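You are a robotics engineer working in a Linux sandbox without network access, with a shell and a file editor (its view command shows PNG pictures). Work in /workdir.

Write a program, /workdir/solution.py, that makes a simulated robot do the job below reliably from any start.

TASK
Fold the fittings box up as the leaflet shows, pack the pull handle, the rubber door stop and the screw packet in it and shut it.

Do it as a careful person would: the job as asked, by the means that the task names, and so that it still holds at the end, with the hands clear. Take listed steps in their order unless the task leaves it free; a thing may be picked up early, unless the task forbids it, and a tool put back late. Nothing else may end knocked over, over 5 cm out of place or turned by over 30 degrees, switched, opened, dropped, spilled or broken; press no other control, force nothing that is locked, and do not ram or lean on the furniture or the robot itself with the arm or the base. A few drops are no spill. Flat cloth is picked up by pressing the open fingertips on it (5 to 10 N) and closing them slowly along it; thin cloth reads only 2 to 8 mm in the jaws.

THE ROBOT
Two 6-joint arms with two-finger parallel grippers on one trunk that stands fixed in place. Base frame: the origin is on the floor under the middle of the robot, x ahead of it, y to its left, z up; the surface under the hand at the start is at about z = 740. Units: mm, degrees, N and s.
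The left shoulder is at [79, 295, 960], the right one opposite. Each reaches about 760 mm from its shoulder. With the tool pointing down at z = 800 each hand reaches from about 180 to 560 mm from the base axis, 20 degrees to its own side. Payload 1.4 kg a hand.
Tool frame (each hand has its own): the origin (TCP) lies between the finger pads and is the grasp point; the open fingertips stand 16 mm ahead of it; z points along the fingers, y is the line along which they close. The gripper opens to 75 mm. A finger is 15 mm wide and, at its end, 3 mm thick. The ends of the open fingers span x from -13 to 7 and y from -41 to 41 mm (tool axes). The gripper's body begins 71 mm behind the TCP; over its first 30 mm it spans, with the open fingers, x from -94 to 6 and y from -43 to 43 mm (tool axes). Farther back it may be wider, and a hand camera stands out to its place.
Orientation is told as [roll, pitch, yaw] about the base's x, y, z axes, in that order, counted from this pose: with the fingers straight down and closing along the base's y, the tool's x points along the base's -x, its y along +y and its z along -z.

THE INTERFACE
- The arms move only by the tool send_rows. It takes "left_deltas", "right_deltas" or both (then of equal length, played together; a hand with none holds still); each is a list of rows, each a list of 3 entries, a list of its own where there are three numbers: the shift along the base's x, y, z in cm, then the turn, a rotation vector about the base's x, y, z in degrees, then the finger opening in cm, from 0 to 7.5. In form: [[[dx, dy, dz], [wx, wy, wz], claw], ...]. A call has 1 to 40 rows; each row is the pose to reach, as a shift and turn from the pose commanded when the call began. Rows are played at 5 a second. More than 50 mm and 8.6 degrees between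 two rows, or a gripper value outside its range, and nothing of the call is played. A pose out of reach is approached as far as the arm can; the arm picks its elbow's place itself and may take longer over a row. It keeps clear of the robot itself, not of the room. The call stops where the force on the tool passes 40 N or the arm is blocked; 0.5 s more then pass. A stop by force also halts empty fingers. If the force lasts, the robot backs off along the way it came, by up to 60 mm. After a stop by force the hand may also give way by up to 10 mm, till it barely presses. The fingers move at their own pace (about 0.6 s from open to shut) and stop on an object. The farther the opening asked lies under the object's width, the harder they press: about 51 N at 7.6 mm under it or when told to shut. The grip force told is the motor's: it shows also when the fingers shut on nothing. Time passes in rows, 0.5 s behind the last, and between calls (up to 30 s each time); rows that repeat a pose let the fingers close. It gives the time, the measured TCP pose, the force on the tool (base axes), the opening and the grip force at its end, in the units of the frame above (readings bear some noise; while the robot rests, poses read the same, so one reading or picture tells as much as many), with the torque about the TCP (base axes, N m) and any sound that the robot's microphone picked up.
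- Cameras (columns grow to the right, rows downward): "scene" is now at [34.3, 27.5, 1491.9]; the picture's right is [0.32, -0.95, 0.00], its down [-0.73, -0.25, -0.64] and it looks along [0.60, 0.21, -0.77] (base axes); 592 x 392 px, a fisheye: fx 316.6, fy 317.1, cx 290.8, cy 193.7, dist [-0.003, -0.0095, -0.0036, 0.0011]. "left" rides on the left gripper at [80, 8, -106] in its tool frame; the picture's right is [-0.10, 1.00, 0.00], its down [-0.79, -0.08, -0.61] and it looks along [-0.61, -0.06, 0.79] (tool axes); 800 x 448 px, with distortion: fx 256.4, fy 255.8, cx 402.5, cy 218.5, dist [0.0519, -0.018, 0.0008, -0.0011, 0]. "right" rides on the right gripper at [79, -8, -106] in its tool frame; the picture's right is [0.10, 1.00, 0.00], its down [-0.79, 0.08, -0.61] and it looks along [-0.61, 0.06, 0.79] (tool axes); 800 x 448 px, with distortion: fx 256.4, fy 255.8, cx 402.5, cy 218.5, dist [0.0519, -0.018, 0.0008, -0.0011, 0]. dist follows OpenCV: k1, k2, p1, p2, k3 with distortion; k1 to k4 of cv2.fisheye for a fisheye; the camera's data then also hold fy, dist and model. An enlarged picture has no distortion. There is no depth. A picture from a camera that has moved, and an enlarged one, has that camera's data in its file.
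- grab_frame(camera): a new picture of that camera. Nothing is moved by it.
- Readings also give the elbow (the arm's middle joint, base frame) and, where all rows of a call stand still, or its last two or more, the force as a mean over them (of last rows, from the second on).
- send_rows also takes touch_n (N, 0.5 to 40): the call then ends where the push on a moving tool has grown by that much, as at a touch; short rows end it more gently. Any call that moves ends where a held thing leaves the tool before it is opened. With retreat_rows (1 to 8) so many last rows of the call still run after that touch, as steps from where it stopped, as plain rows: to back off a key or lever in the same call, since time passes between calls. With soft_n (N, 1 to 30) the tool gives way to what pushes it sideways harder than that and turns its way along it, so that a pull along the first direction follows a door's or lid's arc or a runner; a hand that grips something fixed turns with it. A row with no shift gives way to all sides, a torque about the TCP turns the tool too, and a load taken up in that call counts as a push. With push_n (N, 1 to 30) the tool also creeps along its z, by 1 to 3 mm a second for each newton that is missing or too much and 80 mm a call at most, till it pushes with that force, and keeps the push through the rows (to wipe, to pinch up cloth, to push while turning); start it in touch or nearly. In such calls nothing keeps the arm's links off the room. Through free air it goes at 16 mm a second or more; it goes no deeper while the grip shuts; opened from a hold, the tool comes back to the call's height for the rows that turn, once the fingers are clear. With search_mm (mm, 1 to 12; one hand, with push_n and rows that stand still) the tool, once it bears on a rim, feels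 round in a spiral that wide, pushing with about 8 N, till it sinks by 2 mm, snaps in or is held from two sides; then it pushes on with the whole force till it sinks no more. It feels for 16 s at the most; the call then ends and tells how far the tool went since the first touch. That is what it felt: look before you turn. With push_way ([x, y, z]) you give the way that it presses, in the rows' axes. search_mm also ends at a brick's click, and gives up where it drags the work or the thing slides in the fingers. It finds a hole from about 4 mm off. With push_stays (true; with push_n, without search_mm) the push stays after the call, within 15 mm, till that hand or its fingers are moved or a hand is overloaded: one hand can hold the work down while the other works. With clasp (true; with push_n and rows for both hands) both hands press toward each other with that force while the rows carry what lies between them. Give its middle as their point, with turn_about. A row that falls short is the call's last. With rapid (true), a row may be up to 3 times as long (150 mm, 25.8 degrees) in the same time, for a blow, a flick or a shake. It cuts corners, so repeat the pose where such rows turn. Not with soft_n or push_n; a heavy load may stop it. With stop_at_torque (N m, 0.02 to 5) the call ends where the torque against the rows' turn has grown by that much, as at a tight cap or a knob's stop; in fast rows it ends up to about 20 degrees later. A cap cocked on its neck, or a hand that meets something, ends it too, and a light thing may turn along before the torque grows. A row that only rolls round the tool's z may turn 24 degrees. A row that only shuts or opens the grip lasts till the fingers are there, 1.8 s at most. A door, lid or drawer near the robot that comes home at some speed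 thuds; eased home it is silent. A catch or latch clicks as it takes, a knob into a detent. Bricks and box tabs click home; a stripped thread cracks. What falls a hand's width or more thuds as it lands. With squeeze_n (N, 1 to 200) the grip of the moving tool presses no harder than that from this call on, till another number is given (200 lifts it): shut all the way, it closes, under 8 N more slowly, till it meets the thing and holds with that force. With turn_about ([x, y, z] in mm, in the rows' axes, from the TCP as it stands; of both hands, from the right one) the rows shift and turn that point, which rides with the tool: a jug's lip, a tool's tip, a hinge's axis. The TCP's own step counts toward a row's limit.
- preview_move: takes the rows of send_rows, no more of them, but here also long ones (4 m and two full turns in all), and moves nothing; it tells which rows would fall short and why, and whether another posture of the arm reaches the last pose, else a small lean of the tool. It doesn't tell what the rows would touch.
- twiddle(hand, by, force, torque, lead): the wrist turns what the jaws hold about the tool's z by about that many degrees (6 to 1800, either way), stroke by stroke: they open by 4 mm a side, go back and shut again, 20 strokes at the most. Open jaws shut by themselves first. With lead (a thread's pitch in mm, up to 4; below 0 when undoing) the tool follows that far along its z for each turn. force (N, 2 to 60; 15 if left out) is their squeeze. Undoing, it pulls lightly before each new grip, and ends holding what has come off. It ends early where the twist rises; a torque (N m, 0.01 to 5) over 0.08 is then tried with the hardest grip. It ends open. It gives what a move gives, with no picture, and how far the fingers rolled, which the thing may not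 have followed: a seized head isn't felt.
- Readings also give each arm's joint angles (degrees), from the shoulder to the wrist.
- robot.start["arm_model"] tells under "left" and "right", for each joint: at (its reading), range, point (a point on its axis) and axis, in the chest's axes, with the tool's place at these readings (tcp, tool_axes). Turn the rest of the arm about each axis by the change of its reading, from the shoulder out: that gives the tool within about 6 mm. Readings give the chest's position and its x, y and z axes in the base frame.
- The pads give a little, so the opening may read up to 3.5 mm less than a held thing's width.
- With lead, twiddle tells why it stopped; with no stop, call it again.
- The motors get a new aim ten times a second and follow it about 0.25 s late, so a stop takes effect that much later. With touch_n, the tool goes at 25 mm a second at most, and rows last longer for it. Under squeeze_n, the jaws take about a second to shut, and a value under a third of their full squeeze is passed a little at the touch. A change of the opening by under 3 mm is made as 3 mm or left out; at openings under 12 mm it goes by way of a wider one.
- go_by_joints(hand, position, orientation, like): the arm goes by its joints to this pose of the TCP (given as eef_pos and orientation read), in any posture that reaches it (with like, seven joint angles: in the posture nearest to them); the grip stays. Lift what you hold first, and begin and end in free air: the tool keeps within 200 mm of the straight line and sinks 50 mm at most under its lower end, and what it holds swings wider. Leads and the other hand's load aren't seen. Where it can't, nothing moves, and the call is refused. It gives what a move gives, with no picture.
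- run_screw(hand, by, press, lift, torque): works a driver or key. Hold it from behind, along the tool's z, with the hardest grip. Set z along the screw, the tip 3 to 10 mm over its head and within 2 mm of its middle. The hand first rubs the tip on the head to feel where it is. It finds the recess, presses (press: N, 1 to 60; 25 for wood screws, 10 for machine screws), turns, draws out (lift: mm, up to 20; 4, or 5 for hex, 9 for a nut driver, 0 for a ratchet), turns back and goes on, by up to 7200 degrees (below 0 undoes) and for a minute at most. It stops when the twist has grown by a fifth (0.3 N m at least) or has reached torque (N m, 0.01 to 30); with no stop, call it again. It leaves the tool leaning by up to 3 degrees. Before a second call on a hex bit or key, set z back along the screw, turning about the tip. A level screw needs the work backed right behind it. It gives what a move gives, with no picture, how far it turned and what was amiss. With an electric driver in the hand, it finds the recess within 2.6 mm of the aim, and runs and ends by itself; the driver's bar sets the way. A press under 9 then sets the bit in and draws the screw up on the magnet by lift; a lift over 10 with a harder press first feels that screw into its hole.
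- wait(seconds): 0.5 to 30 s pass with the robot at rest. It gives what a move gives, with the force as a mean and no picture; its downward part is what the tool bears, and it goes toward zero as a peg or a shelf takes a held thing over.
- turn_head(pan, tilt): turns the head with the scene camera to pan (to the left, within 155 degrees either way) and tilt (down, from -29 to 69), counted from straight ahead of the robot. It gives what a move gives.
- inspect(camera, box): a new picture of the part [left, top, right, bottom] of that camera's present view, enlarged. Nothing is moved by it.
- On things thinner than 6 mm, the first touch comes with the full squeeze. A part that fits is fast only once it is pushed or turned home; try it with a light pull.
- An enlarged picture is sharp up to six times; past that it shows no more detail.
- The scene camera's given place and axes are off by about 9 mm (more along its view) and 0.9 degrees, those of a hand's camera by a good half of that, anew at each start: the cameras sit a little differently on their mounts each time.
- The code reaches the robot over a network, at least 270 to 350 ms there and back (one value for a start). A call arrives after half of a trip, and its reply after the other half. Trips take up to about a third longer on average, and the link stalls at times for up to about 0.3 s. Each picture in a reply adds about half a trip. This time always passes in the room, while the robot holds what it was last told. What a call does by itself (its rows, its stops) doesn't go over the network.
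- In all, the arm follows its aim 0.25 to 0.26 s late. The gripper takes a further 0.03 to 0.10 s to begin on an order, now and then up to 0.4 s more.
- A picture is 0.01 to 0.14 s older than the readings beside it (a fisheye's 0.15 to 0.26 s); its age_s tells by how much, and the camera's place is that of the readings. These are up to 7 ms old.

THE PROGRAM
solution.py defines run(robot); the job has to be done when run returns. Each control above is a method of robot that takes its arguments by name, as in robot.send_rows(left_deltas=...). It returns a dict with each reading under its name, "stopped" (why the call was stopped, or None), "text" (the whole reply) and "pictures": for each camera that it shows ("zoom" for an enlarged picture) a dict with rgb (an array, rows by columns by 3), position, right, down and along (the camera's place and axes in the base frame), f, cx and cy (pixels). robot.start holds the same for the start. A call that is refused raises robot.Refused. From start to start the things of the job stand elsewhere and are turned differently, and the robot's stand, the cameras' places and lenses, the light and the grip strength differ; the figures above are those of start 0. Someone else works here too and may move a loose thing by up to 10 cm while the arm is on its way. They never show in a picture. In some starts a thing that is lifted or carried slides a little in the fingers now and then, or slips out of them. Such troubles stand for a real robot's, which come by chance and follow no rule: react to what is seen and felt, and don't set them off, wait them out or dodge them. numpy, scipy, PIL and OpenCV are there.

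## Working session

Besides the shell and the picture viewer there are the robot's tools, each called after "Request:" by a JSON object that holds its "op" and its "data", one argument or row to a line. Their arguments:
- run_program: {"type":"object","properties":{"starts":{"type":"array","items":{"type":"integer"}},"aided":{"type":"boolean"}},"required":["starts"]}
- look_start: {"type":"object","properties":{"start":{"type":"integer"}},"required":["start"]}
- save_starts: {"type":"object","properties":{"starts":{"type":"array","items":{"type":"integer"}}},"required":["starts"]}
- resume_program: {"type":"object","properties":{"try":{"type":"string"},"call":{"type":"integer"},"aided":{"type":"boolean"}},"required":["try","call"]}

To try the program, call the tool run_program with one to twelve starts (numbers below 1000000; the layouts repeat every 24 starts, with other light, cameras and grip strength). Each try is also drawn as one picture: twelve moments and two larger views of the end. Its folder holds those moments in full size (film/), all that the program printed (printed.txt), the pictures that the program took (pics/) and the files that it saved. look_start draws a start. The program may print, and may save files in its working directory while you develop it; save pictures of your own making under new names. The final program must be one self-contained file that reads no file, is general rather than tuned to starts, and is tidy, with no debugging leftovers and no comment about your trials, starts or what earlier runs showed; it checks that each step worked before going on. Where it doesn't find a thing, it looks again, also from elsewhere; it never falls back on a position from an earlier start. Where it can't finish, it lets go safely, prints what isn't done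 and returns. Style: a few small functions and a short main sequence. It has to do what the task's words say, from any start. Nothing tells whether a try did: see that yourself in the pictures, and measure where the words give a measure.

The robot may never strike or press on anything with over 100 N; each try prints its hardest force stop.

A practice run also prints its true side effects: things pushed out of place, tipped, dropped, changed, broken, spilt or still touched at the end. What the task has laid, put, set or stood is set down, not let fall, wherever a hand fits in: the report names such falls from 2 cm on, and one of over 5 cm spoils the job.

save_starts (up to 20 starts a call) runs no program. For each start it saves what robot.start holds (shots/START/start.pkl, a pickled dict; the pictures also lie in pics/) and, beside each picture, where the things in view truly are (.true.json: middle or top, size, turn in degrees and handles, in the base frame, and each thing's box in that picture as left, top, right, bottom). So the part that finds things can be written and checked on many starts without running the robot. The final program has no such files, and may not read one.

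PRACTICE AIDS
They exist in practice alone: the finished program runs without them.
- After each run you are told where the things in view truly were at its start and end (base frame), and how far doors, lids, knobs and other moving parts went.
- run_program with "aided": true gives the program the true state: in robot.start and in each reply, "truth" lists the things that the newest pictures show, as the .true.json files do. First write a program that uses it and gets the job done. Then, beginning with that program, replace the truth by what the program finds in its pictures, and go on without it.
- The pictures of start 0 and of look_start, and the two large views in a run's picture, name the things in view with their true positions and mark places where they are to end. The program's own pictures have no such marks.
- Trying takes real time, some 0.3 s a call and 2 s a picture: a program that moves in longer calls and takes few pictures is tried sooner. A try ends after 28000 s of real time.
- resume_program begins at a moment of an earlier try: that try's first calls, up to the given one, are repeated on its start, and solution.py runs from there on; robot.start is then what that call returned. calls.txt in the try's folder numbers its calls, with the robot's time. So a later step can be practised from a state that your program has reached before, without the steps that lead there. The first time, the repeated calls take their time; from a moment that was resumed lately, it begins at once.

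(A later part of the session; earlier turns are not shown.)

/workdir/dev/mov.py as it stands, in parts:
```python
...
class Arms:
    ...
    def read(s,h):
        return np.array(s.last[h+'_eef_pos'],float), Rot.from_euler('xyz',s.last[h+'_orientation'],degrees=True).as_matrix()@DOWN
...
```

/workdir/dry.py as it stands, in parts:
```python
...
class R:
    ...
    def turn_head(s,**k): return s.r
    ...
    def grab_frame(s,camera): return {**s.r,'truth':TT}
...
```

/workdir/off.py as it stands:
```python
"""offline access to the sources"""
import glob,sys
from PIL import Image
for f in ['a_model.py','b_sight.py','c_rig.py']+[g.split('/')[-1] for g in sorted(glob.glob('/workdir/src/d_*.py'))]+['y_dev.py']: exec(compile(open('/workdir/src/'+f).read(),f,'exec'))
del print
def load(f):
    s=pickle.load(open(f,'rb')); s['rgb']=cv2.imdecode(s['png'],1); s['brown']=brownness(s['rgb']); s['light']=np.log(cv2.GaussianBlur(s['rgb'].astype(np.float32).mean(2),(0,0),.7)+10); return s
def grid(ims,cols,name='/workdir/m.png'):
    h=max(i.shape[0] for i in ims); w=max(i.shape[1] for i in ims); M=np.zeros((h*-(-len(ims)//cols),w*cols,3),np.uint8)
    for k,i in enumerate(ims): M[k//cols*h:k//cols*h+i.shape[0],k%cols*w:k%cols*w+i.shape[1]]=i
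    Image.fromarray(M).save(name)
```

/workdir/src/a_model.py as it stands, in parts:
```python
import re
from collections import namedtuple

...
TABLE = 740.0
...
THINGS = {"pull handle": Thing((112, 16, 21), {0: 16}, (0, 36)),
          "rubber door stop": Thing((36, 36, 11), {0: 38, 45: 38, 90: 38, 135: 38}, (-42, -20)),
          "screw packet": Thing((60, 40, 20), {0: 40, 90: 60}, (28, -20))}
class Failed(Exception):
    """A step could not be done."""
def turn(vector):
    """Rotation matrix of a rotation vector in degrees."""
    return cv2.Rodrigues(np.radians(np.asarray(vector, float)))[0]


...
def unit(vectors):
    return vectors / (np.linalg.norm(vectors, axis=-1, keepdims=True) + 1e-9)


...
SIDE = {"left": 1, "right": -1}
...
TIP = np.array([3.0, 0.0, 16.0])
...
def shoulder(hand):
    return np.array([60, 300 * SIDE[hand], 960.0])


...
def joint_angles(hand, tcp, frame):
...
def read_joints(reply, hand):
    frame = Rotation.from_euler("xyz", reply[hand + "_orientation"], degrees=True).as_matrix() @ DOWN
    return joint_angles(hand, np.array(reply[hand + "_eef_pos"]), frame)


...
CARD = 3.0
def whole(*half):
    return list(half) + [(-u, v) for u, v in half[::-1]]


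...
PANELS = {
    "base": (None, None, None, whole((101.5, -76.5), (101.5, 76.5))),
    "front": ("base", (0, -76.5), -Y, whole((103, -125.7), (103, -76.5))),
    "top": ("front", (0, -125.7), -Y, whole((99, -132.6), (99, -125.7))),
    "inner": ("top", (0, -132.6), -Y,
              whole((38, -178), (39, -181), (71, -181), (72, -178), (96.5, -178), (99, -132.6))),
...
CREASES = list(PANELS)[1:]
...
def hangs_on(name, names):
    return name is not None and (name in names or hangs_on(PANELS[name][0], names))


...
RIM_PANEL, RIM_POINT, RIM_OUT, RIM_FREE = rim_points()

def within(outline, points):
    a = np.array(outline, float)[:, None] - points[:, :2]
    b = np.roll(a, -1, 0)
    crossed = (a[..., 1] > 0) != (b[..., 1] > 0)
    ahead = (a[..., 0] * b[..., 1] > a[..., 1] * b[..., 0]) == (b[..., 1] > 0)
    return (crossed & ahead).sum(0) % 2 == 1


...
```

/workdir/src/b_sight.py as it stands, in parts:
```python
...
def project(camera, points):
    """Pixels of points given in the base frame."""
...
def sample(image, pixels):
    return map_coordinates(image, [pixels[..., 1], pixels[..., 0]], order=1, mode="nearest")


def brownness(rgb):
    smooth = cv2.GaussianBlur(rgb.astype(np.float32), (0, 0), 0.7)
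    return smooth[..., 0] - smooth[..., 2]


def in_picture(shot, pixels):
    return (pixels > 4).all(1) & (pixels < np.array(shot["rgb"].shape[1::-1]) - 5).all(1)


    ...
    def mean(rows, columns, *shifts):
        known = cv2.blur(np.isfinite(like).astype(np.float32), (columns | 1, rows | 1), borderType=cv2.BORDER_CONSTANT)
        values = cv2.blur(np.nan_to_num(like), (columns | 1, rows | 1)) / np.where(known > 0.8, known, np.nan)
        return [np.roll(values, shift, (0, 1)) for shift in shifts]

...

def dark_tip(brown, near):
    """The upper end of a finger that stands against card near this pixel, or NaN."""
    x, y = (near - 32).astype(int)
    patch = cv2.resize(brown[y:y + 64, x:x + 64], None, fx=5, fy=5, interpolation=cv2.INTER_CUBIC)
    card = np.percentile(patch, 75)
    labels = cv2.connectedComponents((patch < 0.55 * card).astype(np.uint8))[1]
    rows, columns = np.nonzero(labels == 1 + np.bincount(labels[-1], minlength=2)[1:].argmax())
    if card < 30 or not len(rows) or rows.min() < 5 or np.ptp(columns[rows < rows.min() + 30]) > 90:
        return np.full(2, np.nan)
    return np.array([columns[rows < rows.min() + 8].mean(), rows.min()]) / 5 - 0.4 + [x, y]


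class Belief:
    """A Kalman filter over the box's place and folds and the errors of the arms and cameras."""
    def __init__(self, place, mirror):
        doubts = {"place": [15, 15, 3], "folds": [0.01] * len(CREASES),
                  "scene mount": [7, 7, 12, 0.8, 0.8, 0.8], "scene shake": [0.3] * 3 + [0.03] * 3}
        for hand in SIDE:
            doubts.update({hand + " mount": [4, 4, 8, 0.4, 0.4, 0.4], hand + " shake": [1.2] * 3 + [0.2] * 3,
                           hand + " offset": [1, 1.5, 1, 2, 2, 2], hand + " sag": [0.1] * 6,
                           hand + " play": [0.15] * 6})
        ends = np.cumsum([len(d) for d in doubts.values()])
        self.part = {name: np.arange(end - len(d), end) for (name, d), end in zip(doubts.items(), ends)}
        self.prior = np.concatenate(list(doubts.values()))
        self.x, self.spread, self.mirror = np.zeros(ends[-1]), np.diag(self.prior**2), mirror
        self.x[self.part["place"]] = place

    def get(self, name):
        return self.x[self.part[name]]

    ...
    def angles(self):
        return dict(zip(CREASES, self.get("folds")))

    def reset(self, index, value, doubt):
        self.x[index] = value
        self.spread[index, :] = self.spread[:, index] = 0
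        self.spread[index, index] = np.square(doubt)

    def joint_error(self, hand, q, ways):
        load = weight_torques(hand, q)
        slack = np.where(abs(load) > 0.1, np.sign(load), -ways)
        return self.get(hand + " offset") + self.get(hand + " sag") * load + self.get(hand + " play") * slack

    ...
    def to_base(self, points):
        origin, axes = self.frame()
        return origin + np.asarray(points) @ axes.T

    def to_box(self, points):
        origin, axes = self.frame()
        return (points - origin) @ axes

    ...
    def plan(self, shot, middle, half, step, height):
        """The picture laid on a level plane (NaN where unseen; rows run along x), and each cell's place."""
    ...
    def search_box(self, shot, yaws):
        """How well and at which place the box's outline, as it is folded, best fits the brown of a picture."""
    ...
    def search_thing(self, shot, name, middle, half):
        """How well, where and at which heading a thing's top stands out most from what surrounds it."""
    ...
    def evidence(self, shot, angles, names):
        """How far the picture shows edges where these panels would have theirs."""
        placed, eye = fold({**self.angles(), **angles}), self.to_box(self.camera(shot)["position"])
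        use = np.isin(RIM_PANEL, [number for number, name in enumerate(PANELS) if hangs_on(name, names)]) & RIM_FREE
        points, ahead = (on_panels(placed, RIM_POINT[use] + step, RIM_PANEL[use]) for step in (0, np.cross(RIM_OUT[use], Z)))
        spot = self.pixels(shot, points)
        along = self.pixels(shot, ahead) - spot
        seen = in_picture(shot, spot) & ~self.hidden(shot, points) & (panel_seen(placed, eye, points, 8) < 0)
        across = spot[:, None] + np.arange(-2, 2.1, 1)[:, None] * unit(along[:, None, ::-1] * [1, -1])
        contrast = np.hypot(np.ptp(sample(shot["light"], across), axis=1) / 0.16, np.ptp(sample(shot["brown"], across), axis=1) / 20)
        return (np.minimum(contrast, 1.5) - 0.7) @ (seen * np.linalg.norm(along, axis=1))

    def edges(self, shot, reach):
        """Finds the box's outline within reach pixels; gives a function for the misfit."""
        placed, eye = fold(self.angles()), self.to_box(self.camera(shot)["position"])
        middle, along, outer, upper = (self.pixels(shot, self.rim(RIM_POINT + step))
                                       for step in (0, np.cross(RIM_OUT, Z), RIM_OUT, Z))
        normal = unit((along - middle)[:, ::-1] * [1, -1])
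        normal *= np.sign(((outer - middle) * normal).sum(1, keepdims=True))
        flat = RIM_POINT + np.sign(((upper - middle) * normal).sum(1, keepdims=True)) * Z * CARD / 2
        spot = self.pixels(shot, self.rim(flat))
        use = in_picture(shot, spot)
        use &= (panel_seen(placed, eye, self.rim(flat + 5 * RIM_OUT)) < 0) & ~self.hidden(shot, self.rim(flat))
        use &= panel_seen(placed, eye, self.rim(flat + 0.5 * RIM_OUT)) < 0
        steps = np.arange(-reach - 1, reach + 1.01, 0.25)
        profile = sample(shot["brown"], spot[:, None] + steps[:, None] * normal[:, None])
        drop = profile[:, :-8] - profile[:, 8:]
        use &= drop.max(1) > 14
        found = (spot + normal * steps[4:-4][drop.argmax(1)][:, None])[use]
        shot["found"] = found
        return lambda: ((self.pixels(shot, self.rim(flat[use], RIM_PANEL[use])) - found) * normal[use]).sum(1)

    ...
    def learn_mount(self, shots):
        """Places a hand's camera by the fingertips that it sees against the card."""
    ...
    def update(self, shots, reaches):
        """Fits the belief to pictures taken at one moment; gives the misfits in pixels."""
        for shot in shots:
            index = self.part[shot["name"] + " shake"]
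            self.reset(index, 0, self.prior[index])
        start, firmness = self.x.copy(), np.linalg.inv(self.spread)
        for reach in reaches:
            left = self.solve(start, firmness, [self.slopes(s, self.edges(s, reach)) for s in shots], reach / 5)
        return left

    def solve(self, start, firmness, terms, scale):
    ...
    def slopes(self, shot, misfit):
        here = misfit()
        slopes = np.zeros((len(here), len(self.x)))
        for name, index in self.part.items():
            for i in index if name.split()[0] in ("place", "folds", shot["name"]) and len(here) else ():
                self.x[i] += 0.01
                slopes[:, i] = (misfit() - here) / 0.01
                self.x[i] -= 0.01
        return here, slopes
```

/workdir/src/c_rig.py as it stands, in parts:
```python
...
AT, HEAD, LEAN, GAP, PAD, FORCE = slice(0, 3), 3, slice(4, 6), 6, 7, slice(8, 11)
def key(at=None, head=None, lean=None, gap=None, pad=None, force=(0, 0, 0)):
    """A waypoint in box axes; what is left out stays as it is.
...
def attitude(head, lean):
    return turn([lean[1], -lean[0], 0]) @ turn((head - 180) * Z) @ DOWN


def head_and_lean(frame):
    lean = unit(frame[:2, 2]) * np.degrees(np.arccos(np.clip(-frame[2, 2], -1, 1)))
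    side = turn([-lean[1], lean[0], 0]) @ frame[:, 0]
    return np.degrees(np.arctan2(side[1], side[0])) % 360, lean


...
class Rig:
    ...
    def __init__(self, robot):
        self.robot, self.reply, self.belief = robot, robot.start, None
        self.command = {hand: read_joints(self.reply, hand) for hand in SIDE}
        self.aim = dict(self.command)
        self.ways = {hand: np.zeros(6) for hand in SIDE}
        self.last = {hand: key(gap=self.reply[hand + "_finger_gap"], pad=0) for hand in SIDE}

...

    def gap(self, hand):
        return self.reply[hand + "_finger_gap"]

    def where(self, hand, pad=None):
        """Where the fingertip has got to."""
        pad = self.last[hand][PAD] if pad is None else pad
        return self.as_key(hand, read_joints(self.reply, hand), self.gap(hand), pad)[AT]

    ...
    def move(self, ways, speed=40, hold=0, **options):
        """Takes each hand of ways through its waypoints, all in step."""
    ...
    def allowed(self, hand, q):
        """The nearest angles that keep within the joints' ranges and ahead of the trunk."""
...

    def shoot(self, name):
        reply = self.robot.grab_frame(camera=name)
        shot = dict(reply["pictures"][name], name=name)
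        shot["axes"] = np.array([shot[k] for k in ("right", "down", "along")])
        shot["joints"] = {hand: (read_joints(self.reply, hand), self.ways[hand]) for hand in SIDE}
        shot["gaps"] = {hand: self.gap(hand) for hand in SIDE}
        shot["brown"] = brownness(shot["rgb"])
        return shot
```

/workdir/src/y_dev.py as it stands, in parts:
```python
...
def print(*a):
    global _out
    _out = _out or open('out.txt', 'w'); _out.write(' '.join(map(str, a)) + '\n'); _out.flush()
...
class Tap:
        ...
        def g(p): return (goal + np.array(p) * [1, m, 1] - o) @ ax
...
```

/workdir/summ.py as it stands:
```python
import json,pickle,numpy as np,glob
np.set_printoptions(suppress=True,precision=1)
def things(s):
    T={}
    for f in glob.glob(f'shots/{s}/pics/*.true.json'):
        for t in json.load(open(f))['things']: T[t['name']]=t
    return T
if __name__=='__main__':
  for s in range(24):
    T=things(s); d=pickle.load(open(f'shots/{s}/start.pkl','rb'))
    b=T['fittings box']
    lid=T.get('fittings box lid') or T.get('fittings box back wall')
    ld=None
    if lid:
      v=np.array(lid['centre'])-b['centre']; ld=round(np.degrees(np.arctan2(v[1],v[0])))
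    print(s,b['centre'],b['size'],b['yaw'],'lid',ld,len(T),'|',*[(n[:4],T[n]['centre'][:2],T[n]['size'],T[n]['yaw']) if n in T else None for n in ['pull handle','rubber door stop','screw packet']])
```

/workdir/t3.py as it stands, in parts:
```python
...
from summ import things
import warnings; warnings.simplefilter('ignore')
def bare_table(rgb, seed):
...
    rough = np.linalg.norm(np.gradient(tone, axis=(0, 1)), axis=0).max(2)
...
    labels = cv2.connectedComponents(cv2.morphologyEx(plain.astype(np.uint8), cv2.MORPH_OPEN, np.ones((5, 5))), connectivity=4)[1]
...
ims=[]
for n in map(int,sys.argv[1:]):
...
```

View /workdir/m.png

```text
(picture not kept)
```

```bash
cd /workdir; python3 - <<'E'
import re
s=open('t3.py').read()
a=s.index('def bare_table'); b=s.index('ims=[]')
s=s[:a]+'''def bare_table(rgb, seed):
    tone = cv2.GaussianBlur(np.log(rgb + 20), (0, 0), 0.7)
    rough = np.linalg.norm(np.gradient(tone, axis=(0, 1)), axis=0).max(2)
    colour = tone - tone.mean(2, keepdims=True)
    print(n, np.nanmedian(rough[seed]).round(3), end='; ')
    plain = (rough < 0.02 + 2.5 * np.nanmedian(rough[seed])) & (np.ptp(colour - np.nanmedian(colour[seed], 0), axis=2) < 0.2)
    labels = cv2.connectedComponents(cv2.morphologyEx(plain.astype(np.uint8), cv2.MORPH_OPEN, np.ones((5, 5))), connectivity=4)[1]
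    return np.isin(labels, np.nonzero(np.bincount(labels[seed]) > 0.1 * (labels[seed] > 0).sum())) & (labels > 0)
'''+s[b:]
open('t3.py','w').write(s)
E
python3 t3.py 1 2 4 5 7 9 12 14 17 19 20 22
```

```text
1 0.008; 2 0.01; 4 0.005; 5 0.019; 7 0.024; 9 0.029; 12 0.007; 14 0.014; 17 0.014; 19 0.008; 20 0.008; 22 0.01; 
```

View /workdir/m.png

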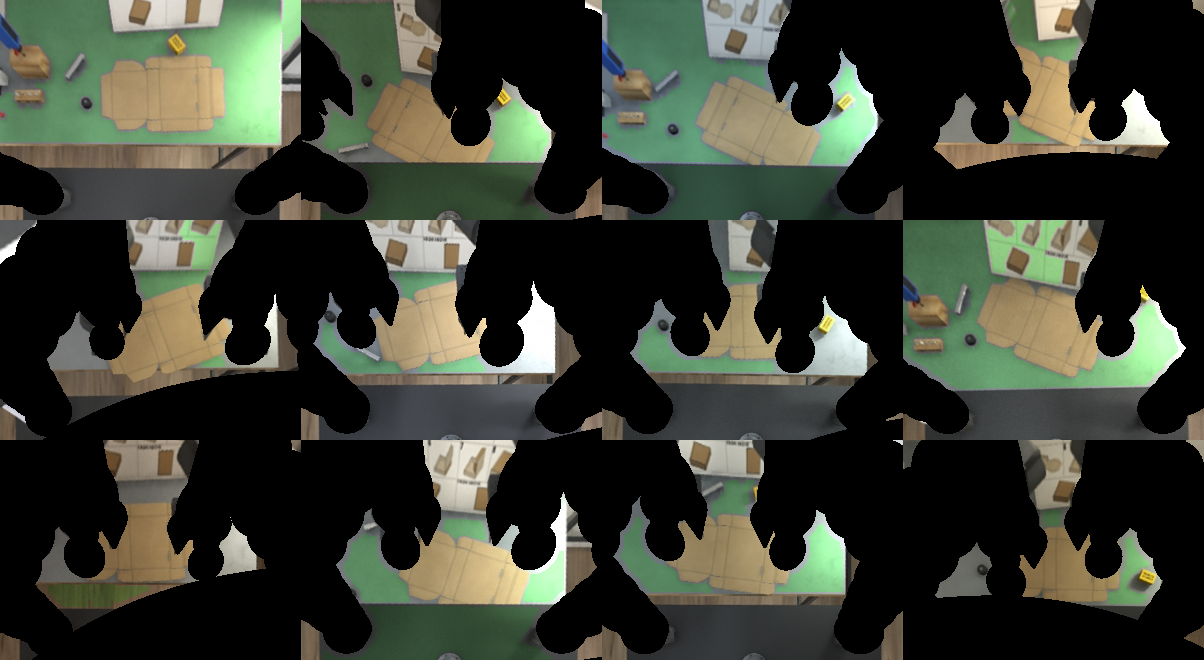

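```bash
cd /workdir; mkdir -p dev/old1 && cp src/*.py dry.py mk.sh off.py dev/old1/; cd src; rm e13.py e9.py
python3 - <<'E'
s=open('b_sight.py').read()
s=s.replace('''def dark_tip(brown, near):''','''def distance_from(mask):
    return cv2.distanceTransform((~mask).astype(np.uint8), cv2.DIST_L2, 5)


def bare_table(rgb, seed):
    """The smooth, evenly coloured part of a plan that hangs together with the seed."""
    tone = cv2.GaussianBlur(np.log(rgb + 20), (0, 0), 0.7)
    rough = np.linalg.norm(np.gradient(tone, axis=(0, 1)), axis=0).max(2)
    colour = tone - tone.mean(2, keepdims=True)
    plain = rough < 0.02 + 2.5 * np.nanmedian(rough[seed])
    plain &= np.ptp(colour - np.nanmedian(colour[seed], 0), axis=2) < 0.2
    labels = cv2.connectedComponents(cv2.morphologyEx(plain.astype(np.uint8), cv2.MORPH_OPEN, np.ones((5, 5))))[1]
    seeded = labels[seed & (labels > 0)]
    return np.isin(labels, np.nonzero(np.bincount(seeded) > 0.15 * len(seeded)))


def dark_tip(brown, near):''')
s=s.replace('''    def joint_error(self''','''    def set_folds(self, angles):
        for name, angle in angles.items():
            self.x[self.part["folds"][CREASES.index(name)]] = angle

    def fix_robot(self):
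        """From here on pictures tell only of the box."""
        for name, index in self.part.items():
            if name.split()[-1] not in ("place", "shake"):
                self.reset(index, self.x[index], SURE)

    def joint_error(self''')
s=s.replace('"folds": [0.01] * len(CREASES)','"folds": [SURE] * len(CREASES)')
s=s.replace('''seeing

''','''seeing

SURE = 1e-4


''',1)
s=s.replace('''        use = np.isin(RIM_PANEL, [number for number, name in enumerate(PANELS) if hangs_on(name, names)]) & RIM_FREE''','''        use = rim_of(names) & RIM_FREE''')
s=s.replace('''        use = in_picture(shot, spot)
''','''        use = in_picture(shot, spot) & ~rim_of(shot.get("unsure", ()))
''')
s=s.replace('''        use &= drop.max(1) > 14
''','''        shot["sought"] = use.sum()
        use &= drop.max(1) > 14
''')
s=s.replace('''        shot["found"] = found
''','')
s=s.replace('''gives the misfits in pixels."""''','''gives the share of the outline that was found."""''')
s=s.replace('''        return left
''','''        return (abs(left) < 1.5).sum() / max(20, sum(shot["sought"] for shot in shots))
''')
s=s.replace('''            for i in index if name.split()[0] in ("place", "folds", shot["name"]) and len(here) else ():
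                self.x[i] += 0.01
                slopes[:, i] = (misfit() - here) / 0.01
                self.x[i] -= 0.01
''','''            if len(here) and name.split()[0] in ("place", shot["name"]) and self.spread[index[0], index[0]] > 2 * SURE**2:
                for i in index:
                    self.x[i] += 0.01
                    slopes[:, i] = (misfit() - here) / 0.01
                    self.x[i] -= 0.01
''')
open('b_sight.py','w').write(s.rstrip()+'\n\n\n')
s=open('a_model.py').read()
s=s.replace('''def within(outline''','''def rim_of(names):
    return np.array([hangs_on(name, names) for name in PANELS])[RIM_PANEL]


def within(outline''')
open('a_model.py','w').write(s)
s=open('c_rig.py').read()
s=s.replace("robot, robot.start, None","robot, robot.start, Belief((0, 0, 0), 1)\n        self.overview = None")
s=s.replace('''    def gap(self, hand):''','''    def base_key(self, point, frame, gap=None):
        """A waypoint that is given in the base frame."""
        frame = self.belief.frame()[1].T @ frame * [1, self.belief.mirror, 1]
        return key(self.belief.to_box(point), *head_and_lean(frame), gap, 0)

    def hands(self):
        """The hand on the side of the front wall, and the one on the side of the lid."""
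        return ("right", "left")[::self.belief.mirror]

    def angle(self, name):
        return self.belief.angles()[name]

    def gap(self, hand):''')
a=s.index('    def shoot(')
s=s[:a]+'''    def shoot(self, name, middle=None, half=None):
        """A picture and what is known of the arms with it; the scene's may be enlarged round a spot on the table."""
        if middle is None:
            shot = self.robot.grab_frame(camera=name)["pictures"][name]
        else:
            corners = [[middle[0] + a, middle[1] + b, TABLE] for a in (-half, 0, half) for b in (-half, 0, half)]
            pixels = np.clip(project(self.overview, corners), 0, self.overview["rgb"].shape[1::-1])
            box = [int(value) for value in (*pixels.min(0), *pixels.max(0))]
            shot = self.robot.inspect(camera=name, box=box)["pictures"]["zoom"]
        return dict(shot, name=name, axes=np.array([shot[k] for k in ("right", "down", "along")]),
                    joints={hand: (read_joints(self.reply, hand), self.ways[hand]) for hand in SIDE},
                    gaps={hand: self.gap(hand) for hand in SIDE}, **tones(shot["rgb"]))


'''
open('c_rig.py','w').write(s)
s=open('b_sight.py').read()
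s=s.replace('''def brownness(rgb):
    smooth = cv2.GaussianBlur(rgb.astype(np.float32), (0, 0), 0.7)
    return smooth[..., 0] - smooth[..., 2]
''','''def tones(rgb):
    smooth = cv2.GaussianBlur(rgb.astype(np.float32), (0, 0), 0.7)
    return {"brown": smooth[..., 0] - smooth[..., 2], "light": np.log(smooth.mean(2) + 10)}
''')
open('b_sight.py','w').write(s)
E
git mv 2>/dev/null; mv d_fold.py f_fold.py
cat > d_look.py <<'E'
# ---------------------------------------------------------------- finding the box

UPRIGHT = attitude(180, (0, 0))
# Place, heading and lean of the front hand and of the lid hand, from where their cameras look at the blank.
VIEWS = [(((-20, -130, 90), 265, (0, 5)), ((-20, 250, 90), 95, (0, -5))),
         (((-110, -50, 70), 180, (-10, 25)), ((-110, 190, 70), 180, (-10, -25))),
         (((20, -70, 55), 285, (-15, 0)), ((20, 230, 55), 75, (-15, 0))),
         (((-70, -110, 70), 240, (25, -10)), ((-70, 240, 70), 120, (25, 10))),
         (((-100, -60, 45), 135, (0, 0)), ((-80, 240, 45), 225, (0, 0))),
         (((-30, -200, 120), 250, (0, 15)), ((-30, 330, 120), 110, (0, -15)))]


def withdraw(rig, hand, *further):
    """Eases off and lifts a hand clear of the box."""
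    at = rig.where(hand)
    rig.move({hand: [key(at + 3 * Z), key([*at[:2], max(90, at[2] + 10)]), *further]})


def make_way(rig, hand):
    """Takes a hand to its end of the box, out of the head's view of it."""
    withdraw(rig, hand, key((0, -205 if hand == rig.hands()[0] else 335, 115), lean=(0, 0)))


def above_shoulder(rig, hand, out=300):
    return rig.base_key(np.array([240, out * SIDE[hand], TABLE + 260]), UPRIGHT)


def hands_aside(rig):
    ways = {}
    for hand in SIDE:
        if rig.where(hand)[2] < 80:
            withdraw(rig, hand)
        if np.linalg.norm(rig.where(hand, 0) - above_shoulder(rig, hand, 470)[AT]) > 40:
            ways[hand] = [above_shoulder(rig, hand), above_shoulder(rig, hand, 470)]
    if ways:
        rig.move(ways)


def box_picture(rig):
    return rig.shoot("scene", rig.belief.to_base((0, 65, 0)), 280)


def fit_box(rig, unsure=(), reaches=(24, 12, 6, 3)):
    """Places the box by a new picture, which is given back if the box was found in it."""
    belief, shot = rig.belief, dict(box_picture(rig), unsure=unsure)
    belief.reset(belief.part["place"], belief.get("place"), (15, 15, 4))
    return shot if belief.update([shot], reaches) > 0.45 else None


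def find_box(rig):
    """Finds the flat blank, and on which side its lid lies."""
    hands_aside(rig)
    for pan in (0, 20, -20):
        rig.robot.turn_head(pan=pan, tilt=62)
        rig.overview = rig.shoot("scene")
        score, place, mirror = max((*Belief((0, 0, 0), m).search_box(rig.overview, range(-90, 90, 5)), m) for m in (1, -1))
        rig.belief = Belief(place, mirror)
        if score > 0.3 and fit_box(rig):
            return
    raise Failed("the box was not found")


def viewpoint(rig, hand, at, head, lean):
    point = np.clip(rig.belief.to_base(at), (270, -310, 0), (440, 310, np.inf))
    out = (point - shoulder(hand)) * (1, 1, 0)
    point -= unit(out) * max(0, np.linalg.norm(out) - 410)
    return key(rig.belief.to_box(point), head - rig.belief.get("place")[2] * rig.belief.mirror, lean, 75, 0)


def calibrate(rig):
    """Learns the errors of the arms and cameras from pictures of the blank, whose shape is known."""
    find_box(rig)
    belief, looks = rig.belief, []
    rig.move({hand: [above_shoulder(rig, hand)] for hand in SIDE})
    for poses in VIEWS:
        rig.move({hand: [viewpoint(rig, hand, *pose)] for hand, pose in zip(rig.hands(), poses)}, hold=1)
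        looks.append([rig.shoot(hand) for hand in SIDE])
    hands_aside(rig)
    for shots in zip(*looks):
        belief.learn_mount(shots)
    shares = [belief.update(shots, (40, 24, 12, 6, 3) if k < 2 else (16, 8, 4, 3)) for k, shots in enumerate(looks[::-1])]
    belief.fix_robot()
    before = belief.get("place")
    if min(shares) < 0.5 or not fit_box(rig) or abs(belief.get("place") - before).max() > 2:
        raise Failed("the pictures of the blank do not agree")


def look(rig, *choices):
    """Finds the box again; takes from each list of folds the one that the picture bears out best."""
    belief, unsure = rig.belief, [name for folds in choices for name in folds[0]]
    shot = fit_box(rig, unsure)
    if not shot:
        hands_aside(rig)
        place = belief.search_box(rig.shoot("scene"), range(-60, 61, 4))[1]
        belief.reset(belief.part["place"], place, 1)
        shot = fit_box(rig, unsure)
    if not shot:
        raise Failed("the box is not to be seen in the shape it should have")
    for folds in choices:
        belief.set_folds(max(folds, key=lambda angles: belief.evidence(shot, angles, list(angles))))


def work_place(belief):
    """Where the box is folded: both hands reach its base, and one its lid."""
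    return np.array([393, -90 * belief.mirror, 0])


def slide_box(rig):
    """Sets a fingertip on the base, and one on the lid while that lies flat, and draws the box to its work place."""
    belief, lowering, drawing, lifting = rig.belief, {}, {}, {}
    for hand, v in zip(rig.hands(), (-45, 195) if rig.angle("back") < 8 else (-45,)):
        u = np.clip(370 - belief.to_base((0, v, 0))[0], -65, 35)
        ends = [belief.to_base((u, v, CARD)), work_place(belief) + (u, v * belief.mirror, TABLE + CARD)]
        outs = [(point - shoulder(hand))[:2] for point in ends]
        start, end = (rig.base_key(point, attitude(180, unit(out) * max(0, np.linalg.norm(out) / 5 - 80)), 0)
                      for point, out in zip(ends, outs))
        end[FORCE] = 4 * unit(end[AT] - start[AT]) - 6 * Z
        lowering[hand] = [key(start[AT] + height * Z, start[HEAD], start[LEAN], 0, 0) for height in (110, 20)]
        drawing[hand] = [start, key(force=-6 * Z), key(force=end[FORCE]), end]
        lifting[hand] = [key(force=-6 * Z), key(end[AT] + 90 * Z)]
    rig.move({hand: [above_shoulder(rig, hand)] + keys for hand, keys in lowering.items()})
    rig.move(drawing, 10)
    rig.move(lifting)
    hands_aside(rig)
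    look(rig)


E
cat > e_things.py <<'E'
# ---------------------------------------------------------------- the things to be packed

Grip = namedtuple("Grip", "cost hand point frame pitch width")
PACKING_PITCH = 12
BLANK_ROOM = whole((105, -185), (155, -135), (155, 135), (142, 250), (88, 314))
WORK_ROOM = whole((55, -230), (55, -190), (105, -190), (135, -140), (600, -140), (600, 315), (45, 315), (45, 350))


class Table:
    """A plan of the table: how far each spot is from what lies or stands there, and from the room the box needs."""

    def __init__(self, rig):
        belief, self.step = rig.belief, 4
        rgb, self.places = belief.plan(rig.shoot("scene"), (420, 0), 640, self.step, 0)
        on_the_way = [(self.places.reshape(-1, 3) - (x, y, 0)) @ turn(yaw * Z) * (1, belief.mirror, 1)
                      for x, y, yaw in np.linspace(belief.get("place"), work_place(belief), 8)]
        covered = [within(BLANK_ROOM, points) for points in on_the_way] + [within(WORK_ROOM, on_the_way[-1])]
        covered = np.reshape(covered, (-1, *rgb.shape[:2]))
        off_box = self.step * distance_from(covered[0])
        self.free = bare_table(rgb, (off_box > 15) & (off_box < 50) & (self.places[..., 0] > 230)) | (off_box < 25)
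        self.apart = self.step * distance_from(covered.any(0))

    def read(self, field, points):
        return sample(field, (np.asarray(points)[:, :2] - self.places[0, 0, :2])[:, ::-1] / self.step)

    def room(self, name, place):
        """How far each spot is from anything but this thing."""
        own = np.linalg.norm(self.places[..., :2] - place[:2], axis=2) < THINGS[name].top[0] / 2 + 28
        return self.step * distance_from(~(self.free | own))

    def in_the_way(self, name, place):
        length, width, _ = THINGS[name].top
        ends = place + np.outer((-0.5, 0, 0.5), turn(place[2] * Z) @ X * (length - width))
        return self.read(self.apart, ends).min() < width / 2 + 6

    def spare_spot(self, name, place, hand):
        """A free spot beside the box's room, where this hand takes the thing easily."""
        length, width, _ = THINGS[name].top
        apart = cv2.erode(self.apart, np.ones(((length - width) // self.step + 1, 1))) - width / 2
        reach = np.linalg.norm((self.places - shoulder(hand))[..., :2], axis=2)
        cost = (5 * np.maximum(0, 18 - apart) + 5 * np.maximum(0, abs(reach - 365) - 125)
                + 5 * np.maximum(0, abs(self.places[..., 1] - 290 * SIDE[hand]) - 130)
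                + 0.1 * np.linalg.norm(self.places[..., :2] - (400, 280 * SIDE[hand]), axis=2)
                - np.interp(self.room(name, place) - length / 2, (-60, 10, 80), (-300, 0, 40)))
        return self.places.reshape(-1, 3)[cost.argmin()]


def find_things(rig):
    """Where the things lie, and at which heading; the hands' cameras look for what the head does not see."""
    middles = [(450, 250 * side) for side in SIDE.values()]
    shots = [rig.shoot("scene", middle, 340) for middle in middles]
    found = {name: max(rig.belief.search_thing(shot, name, middle, 340) for shot, middle in zip(shots, middles))
             for name in THINGS}
    for hand, middle in zip(SIDE, middles):
        if min(found.values())[0] < 0.08:
            rig.move({hand: [rig.base_key(np.array([330, middle[1], TABLE + 260]), UPRIGHT, 75)]}, hold=1)
            shot = rig.shoot(hand)
            hands_aside(rig)
            found = {name: max(best, rig.belief.search_thing(shot, name, middle, 340)) for name, best in found.items()}
    if min(found.values())[0] < 0.08:
        raise Failed(f"the {min(found, key=found.get)} was not found")
    return {name: np.array(best[1:]) for name, best in found.items()}


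def plan_grip(rig, table, name, place):
    """The most nearly upright and square grip that the arm reaches, with the hand clear of other things."""
    hand, room, grips = "left" if place[1] > 0 else "right", table.room(name, place), []
    for (across, width), side, skew, pitch, roll in product(THINGS[name].grips.items(), (0, 180), (0, -10, 10, -20, 20),
                                                            (PACKING_PITCH, 0, 20, 28, 36, 43, 50), (0, -10, 10, -20, 20, -28, 28)):
        head, slant = place[2] + across + side + skew, abs(np.sin(np.radians(roll)))
        if width * slant > 8 or width + abs(skew) / 2 > 65:
            continue
        ahead = -turn(head * Z) @ X
        frame = turn(roll * ahead) @ attitude(head, pitch * ahead)
        point = np.array([*place[:2], TABLE + 2 + (width / 2 + 15) * slant])
        point += 6 * frame[:, 2] * (1, 1, 0) - ahead * max(0, pitch - 40)
        q = joint_angles(hand, point - frame @ TIP, frame)
        beyond = np.maximum(0, [24 - q[2], abs(q[3]) - 82, abs(q[4]) - 82, abs(q[5]) - 105, abs(head % 360 - 180) - 130])
        beyond = beyond.sum() + abs(rig.allowed(hand, q) - q).sum()
        crowding = np.maximum(0, 60 - table.read(room, point + [[-90, 0, -90], [90, 0, -125]] @ frame.T)).max()
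        cost = abs(pitch - PACKING_PITCH) + 2 * abs(roll) + 1.5 * abs(skew) + width / 2 + abs(q[5]) / 20
        grips.append(Grip(cost + 30 * beyond + crowding / 4, hand, point, frame, pitch, width + abs(skew) / 2))
    return min(grips, key=lambda grip: grip.cost)


def holds(rig, hand):
    return rig.gap(hand) > 5


def pick_up(rig, table, name, place):
    """Takes a thing where the hand's camera sees it from close by; gives the grip, or None."""
    grip = plan_grip(rig, table, name, place)
    hand, way_in = grip.hand, [above_shoulder(rig, grip.hand)]
    for _ in range(3):
        hover = grip.point - 70 * grip.frame[:, 2] + 30 * Z
        rig.move({hand: way_in + [rig.base_key(hover, grip.frame, 75)]}, hold=1)
        score, *seen = rig.belief.search_thing(rig.shoot(hand), name, place, 140)
        shift = (seen - place) * (1, 1, 0)
        if score < 0.06:
            return None
        if np.linalg.norm(shift) < 20:
            break
        place, way_in = np.array(seen), []
        grip = plan_grip(rig, table, name, place)
        if grip.hand != hand:
            return None
    near, down = (rig.base_key(grip.point + shift - back * grip.frame[:, 2], grip.frame, min(75, grip.width + 30))
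                  for back in (40, 0))
    rig.move({hand: [near, down]}, 18, hold=1)
    rig.move({hand: [key(gap=0)]}, hold=7, squeeze_n=15)
    rig.move({hand: [key(down[AT] + 25 * Z - 15 * unit(down[AT] - near[AT])), rig.base_key(hover, grip.frame)]}, 25)
    return grip if holds(rig, hand) else None


def set_down(rig, hand, height, down):
    """Carries what the hand holds at this height to over a waypoint, lowers it there and lets go."""
    start, at = rig.where(hand), down[AT]
    inward = unit(rig.belief.to_box(shoulder(hand)) - start) * max(0, height - 150)
    rig.move({hand: [key([*(start + inward)[:2], height]), key([*at[:2], height], down[HEAD], down[LEAN]), key(at + 60 * Z)]}, 30)
    if holds(rig, hand):
        rig.move({hand: [down]}, 16, hold=2)
        rig.move({hand: [key(gap=min(75, rig.gap(hand) + 16))]}, hold=2)
        rig.move({hand: [key(at + 60 * Z)]}, 25)
    rig.move({hand: [key([*at[:2], height])]})


def move_aside(rig, table, name, place, grip):
    spot = table.spare_spot(name, place, grip.hand)
    set_down(rig, grip.hand, 85, rig.base_key(spot + Z, attitude(180, (grip.pitch, 0))))


def clear_table(rig):
    """Moves things that lie in the box's room, or far off, to within easy reach beside it."""
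    for _ in range(8):
        table, things = Table(rig), find_things(rig)
        awkward = [name for name, place in things.items() if not packed(rig, name, place)
                   and (table.in_the_way(name, place) or plan_grip(rig, table, name, place).pitch > 20)]
        if not awkward:
            return
        name = min(awkward, key=lambda name: things[name][0])
        grip = pick_up(rig, table, name, things[name])
        if grip:
            move_aside(rig, table, name, things[name], grip)
        hands_aside(rig)
        look(rig)
    raise Failed("there is no room to fold the box")


def place_box(rig):
    """Clears the box's room and draws the box into it."""
    for _ in range(5):
        if (abs(rig.belief.get("place") - work_place(rig.belief)) < (12, 16, 4)).all():
            return
        slide_box(rig)
    raise Failed("the box could not be drawn into reach")


def packed(rig, name, place):
    """If a thing lies in the box, clear of where the flap and the wings come down."""
    length, width, _ = THINGS[name].top
    ends = rig.belief.to_box(place + np.outer((-0.5, 0.5), turn(place[2] * Z) @ X * (length - width)))
    return rig.angle("front") > 80 and (abs(ends[:, :2] - (0, 10)) + width / 2 < (86, 64)).all()


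def pack(rig):
    """Lays the things in the box one by one, over the standing lid, till all are seen there."""
    for _ in range(10):
        hands_aside(rig)
        look(rig)
        table, things = Table(rig), find_things(rig)
        loose = [name for name, place in things.items() if not packed(rig, name, place)]
        if not loose:
            return
        name = loose[0]
        grip = pick_up(rig, table, name, things[name])
        if grip and grip.pitch > 20:
            move_aside(rig, table, name, things[name], grip)
        elif grip:
            height = 225 if grip.hand == rig.hands()[1] else 95
            set_down(rig, grip.hand, height, key((*THINGS[name].place, CARD + 1), 180, (max(grip.pitch, 8), 0)))
    raise Failed("not all things are in the box")


E
sed -i 's/^from collections import namedtuple/from collections import namedtuple\nfrom itertools import product/' a_model.py
cd ..; python3 - <<'E'
s=open('off.py').read()
s=s.replace("['a_model.py','b_sight.py','c_rig.py']+[g.split('/')[-1] for g in sorted(glob.glob('/workdir/src/d_*.py'))]+['y_dev.py']","[g.split('/')[-1] for g in sorted(glob.glob('/workdir/src/[a-y]_*.py'))]")
s=s.replace("s['brown']=brownness(s['rgb']); s['light']=np.log(cv2.GaussianBlur(s['rgb'].astype(np.float32).mean(2),(0,0),.7)+10)","s.update(tones(s['rgb']))")
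s+="import warnings; warnings.simplefilter('ignore')\n"
open('off.py','w').write(s)
E
python3 -c "
from off import *
# reach at height
for z in (5,60,120,180,225):
    o=[]
    for p in (0,12,20,30):
        r=300
        while joint_angles('left',np.array([60+r,300,740+z])-attitude(180,(p,0))@TIP,attitude(180,(p,0)))[2]>20: r+=2
        o.append((r, round(joint_angles('left',np.array([60+r-4,300,740+z])-attitude(180,(p,0))@TIP,attitude(180,(p,0)))[3])))
    print(z,o)
for n in range(0,24,1):
    s=pickle.load(open(f'shots/{n}/start.pkl','rb')); print(n,[np.r_[s[h+'_eef_pos'],s[h+'_orientation'][1:]].round().astype(int).tolist() for h in SIDE],end=' ')
"
```

```text
5 [(488, 74), (542, 62), (578, 54), (624, 43)]
60 [(480, 80), (534, 69), (570, 59), (616, 48)]
120 [(466, 88), (518, 75), (556, 68), (604, 57)]
180 [(442, 94), (494, 83), (532, 74), (582, 64)]
225 [(418, 100), (470, 89), (508, 80), (558, 68)]
0 [[324, 229, 998, 0, 0], [320, -86, 952, 0, 1]] 1 [[256, 475, 976, 1, 1], [336, -511, 952, -1, -1]] 2 [[299, 340, 950, -1, -1], [270, -23, 990, 0, 1]] 3 [[350, 496, 951, -1, 1], [294, -157, 1017, 0, 1]] 4 [[234, 494, 979, 0, 1], [316, -104, 986, 0, 1]] 5 [[302, 137, 977, 0, -1], [312, -114, 971, 0, 1]] 6 [[270, 42, 951, -1, -1], [326, -224, 1006, -1, 0]] 7 [[318, 112, 950, -1, 0], [284, -174, 1011, 0, 0]] 8 [[340, 508, 950, -1, 1], [351, -179, 951, 0, 1]] 9 [[328, 224, 950, -1, -1], [260, -75, 1015, 0, 1]] 10 [[295, 156, 987, 0, -1], [315, -102, 951, 0, 1]] 11 [[346, 309, 949, -1, -1], [328, -75, 950, -1, 1]] 12 [[304, 145, 973, -1, -1], [264, -72, 979, -1, 1]] 13 [[299, 158, 1014, -1, 0], [294, -159, 1018, 0, 1]] 14 [[302, 554, 952, 0, 1], [307, -125, 951, 0, 1]] 15 [[333, 213, 950, -1, 0], [267, -41, 952, 0, 1]] 16 [[334, 346, 951, -1, -1], [270, -6, 952, 0, 1]] 17 [[300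, 146, 1011, 0, 0], [315, -110, 950, 0, 1]] 18 [[196, 524, 971, 1, 1], [272, -29, 951, -1, 1]] 19 [[311, 113, 976, 0, -1], [300, -146, 997, 0, 1]] 20 [[347, 192, 951, -1, 0], [322, -74, 952, 0, 1]] 21 [[335, 211, 949, 0, 0], [262, -62, 984, 0, 1]] 22 [[257, 87, 997, 0, -1], [314, -112, 979, -1, 1]] 23 [[312, 247, 949, -1, 0], [269, -53, 949, -1, 1]] 
```

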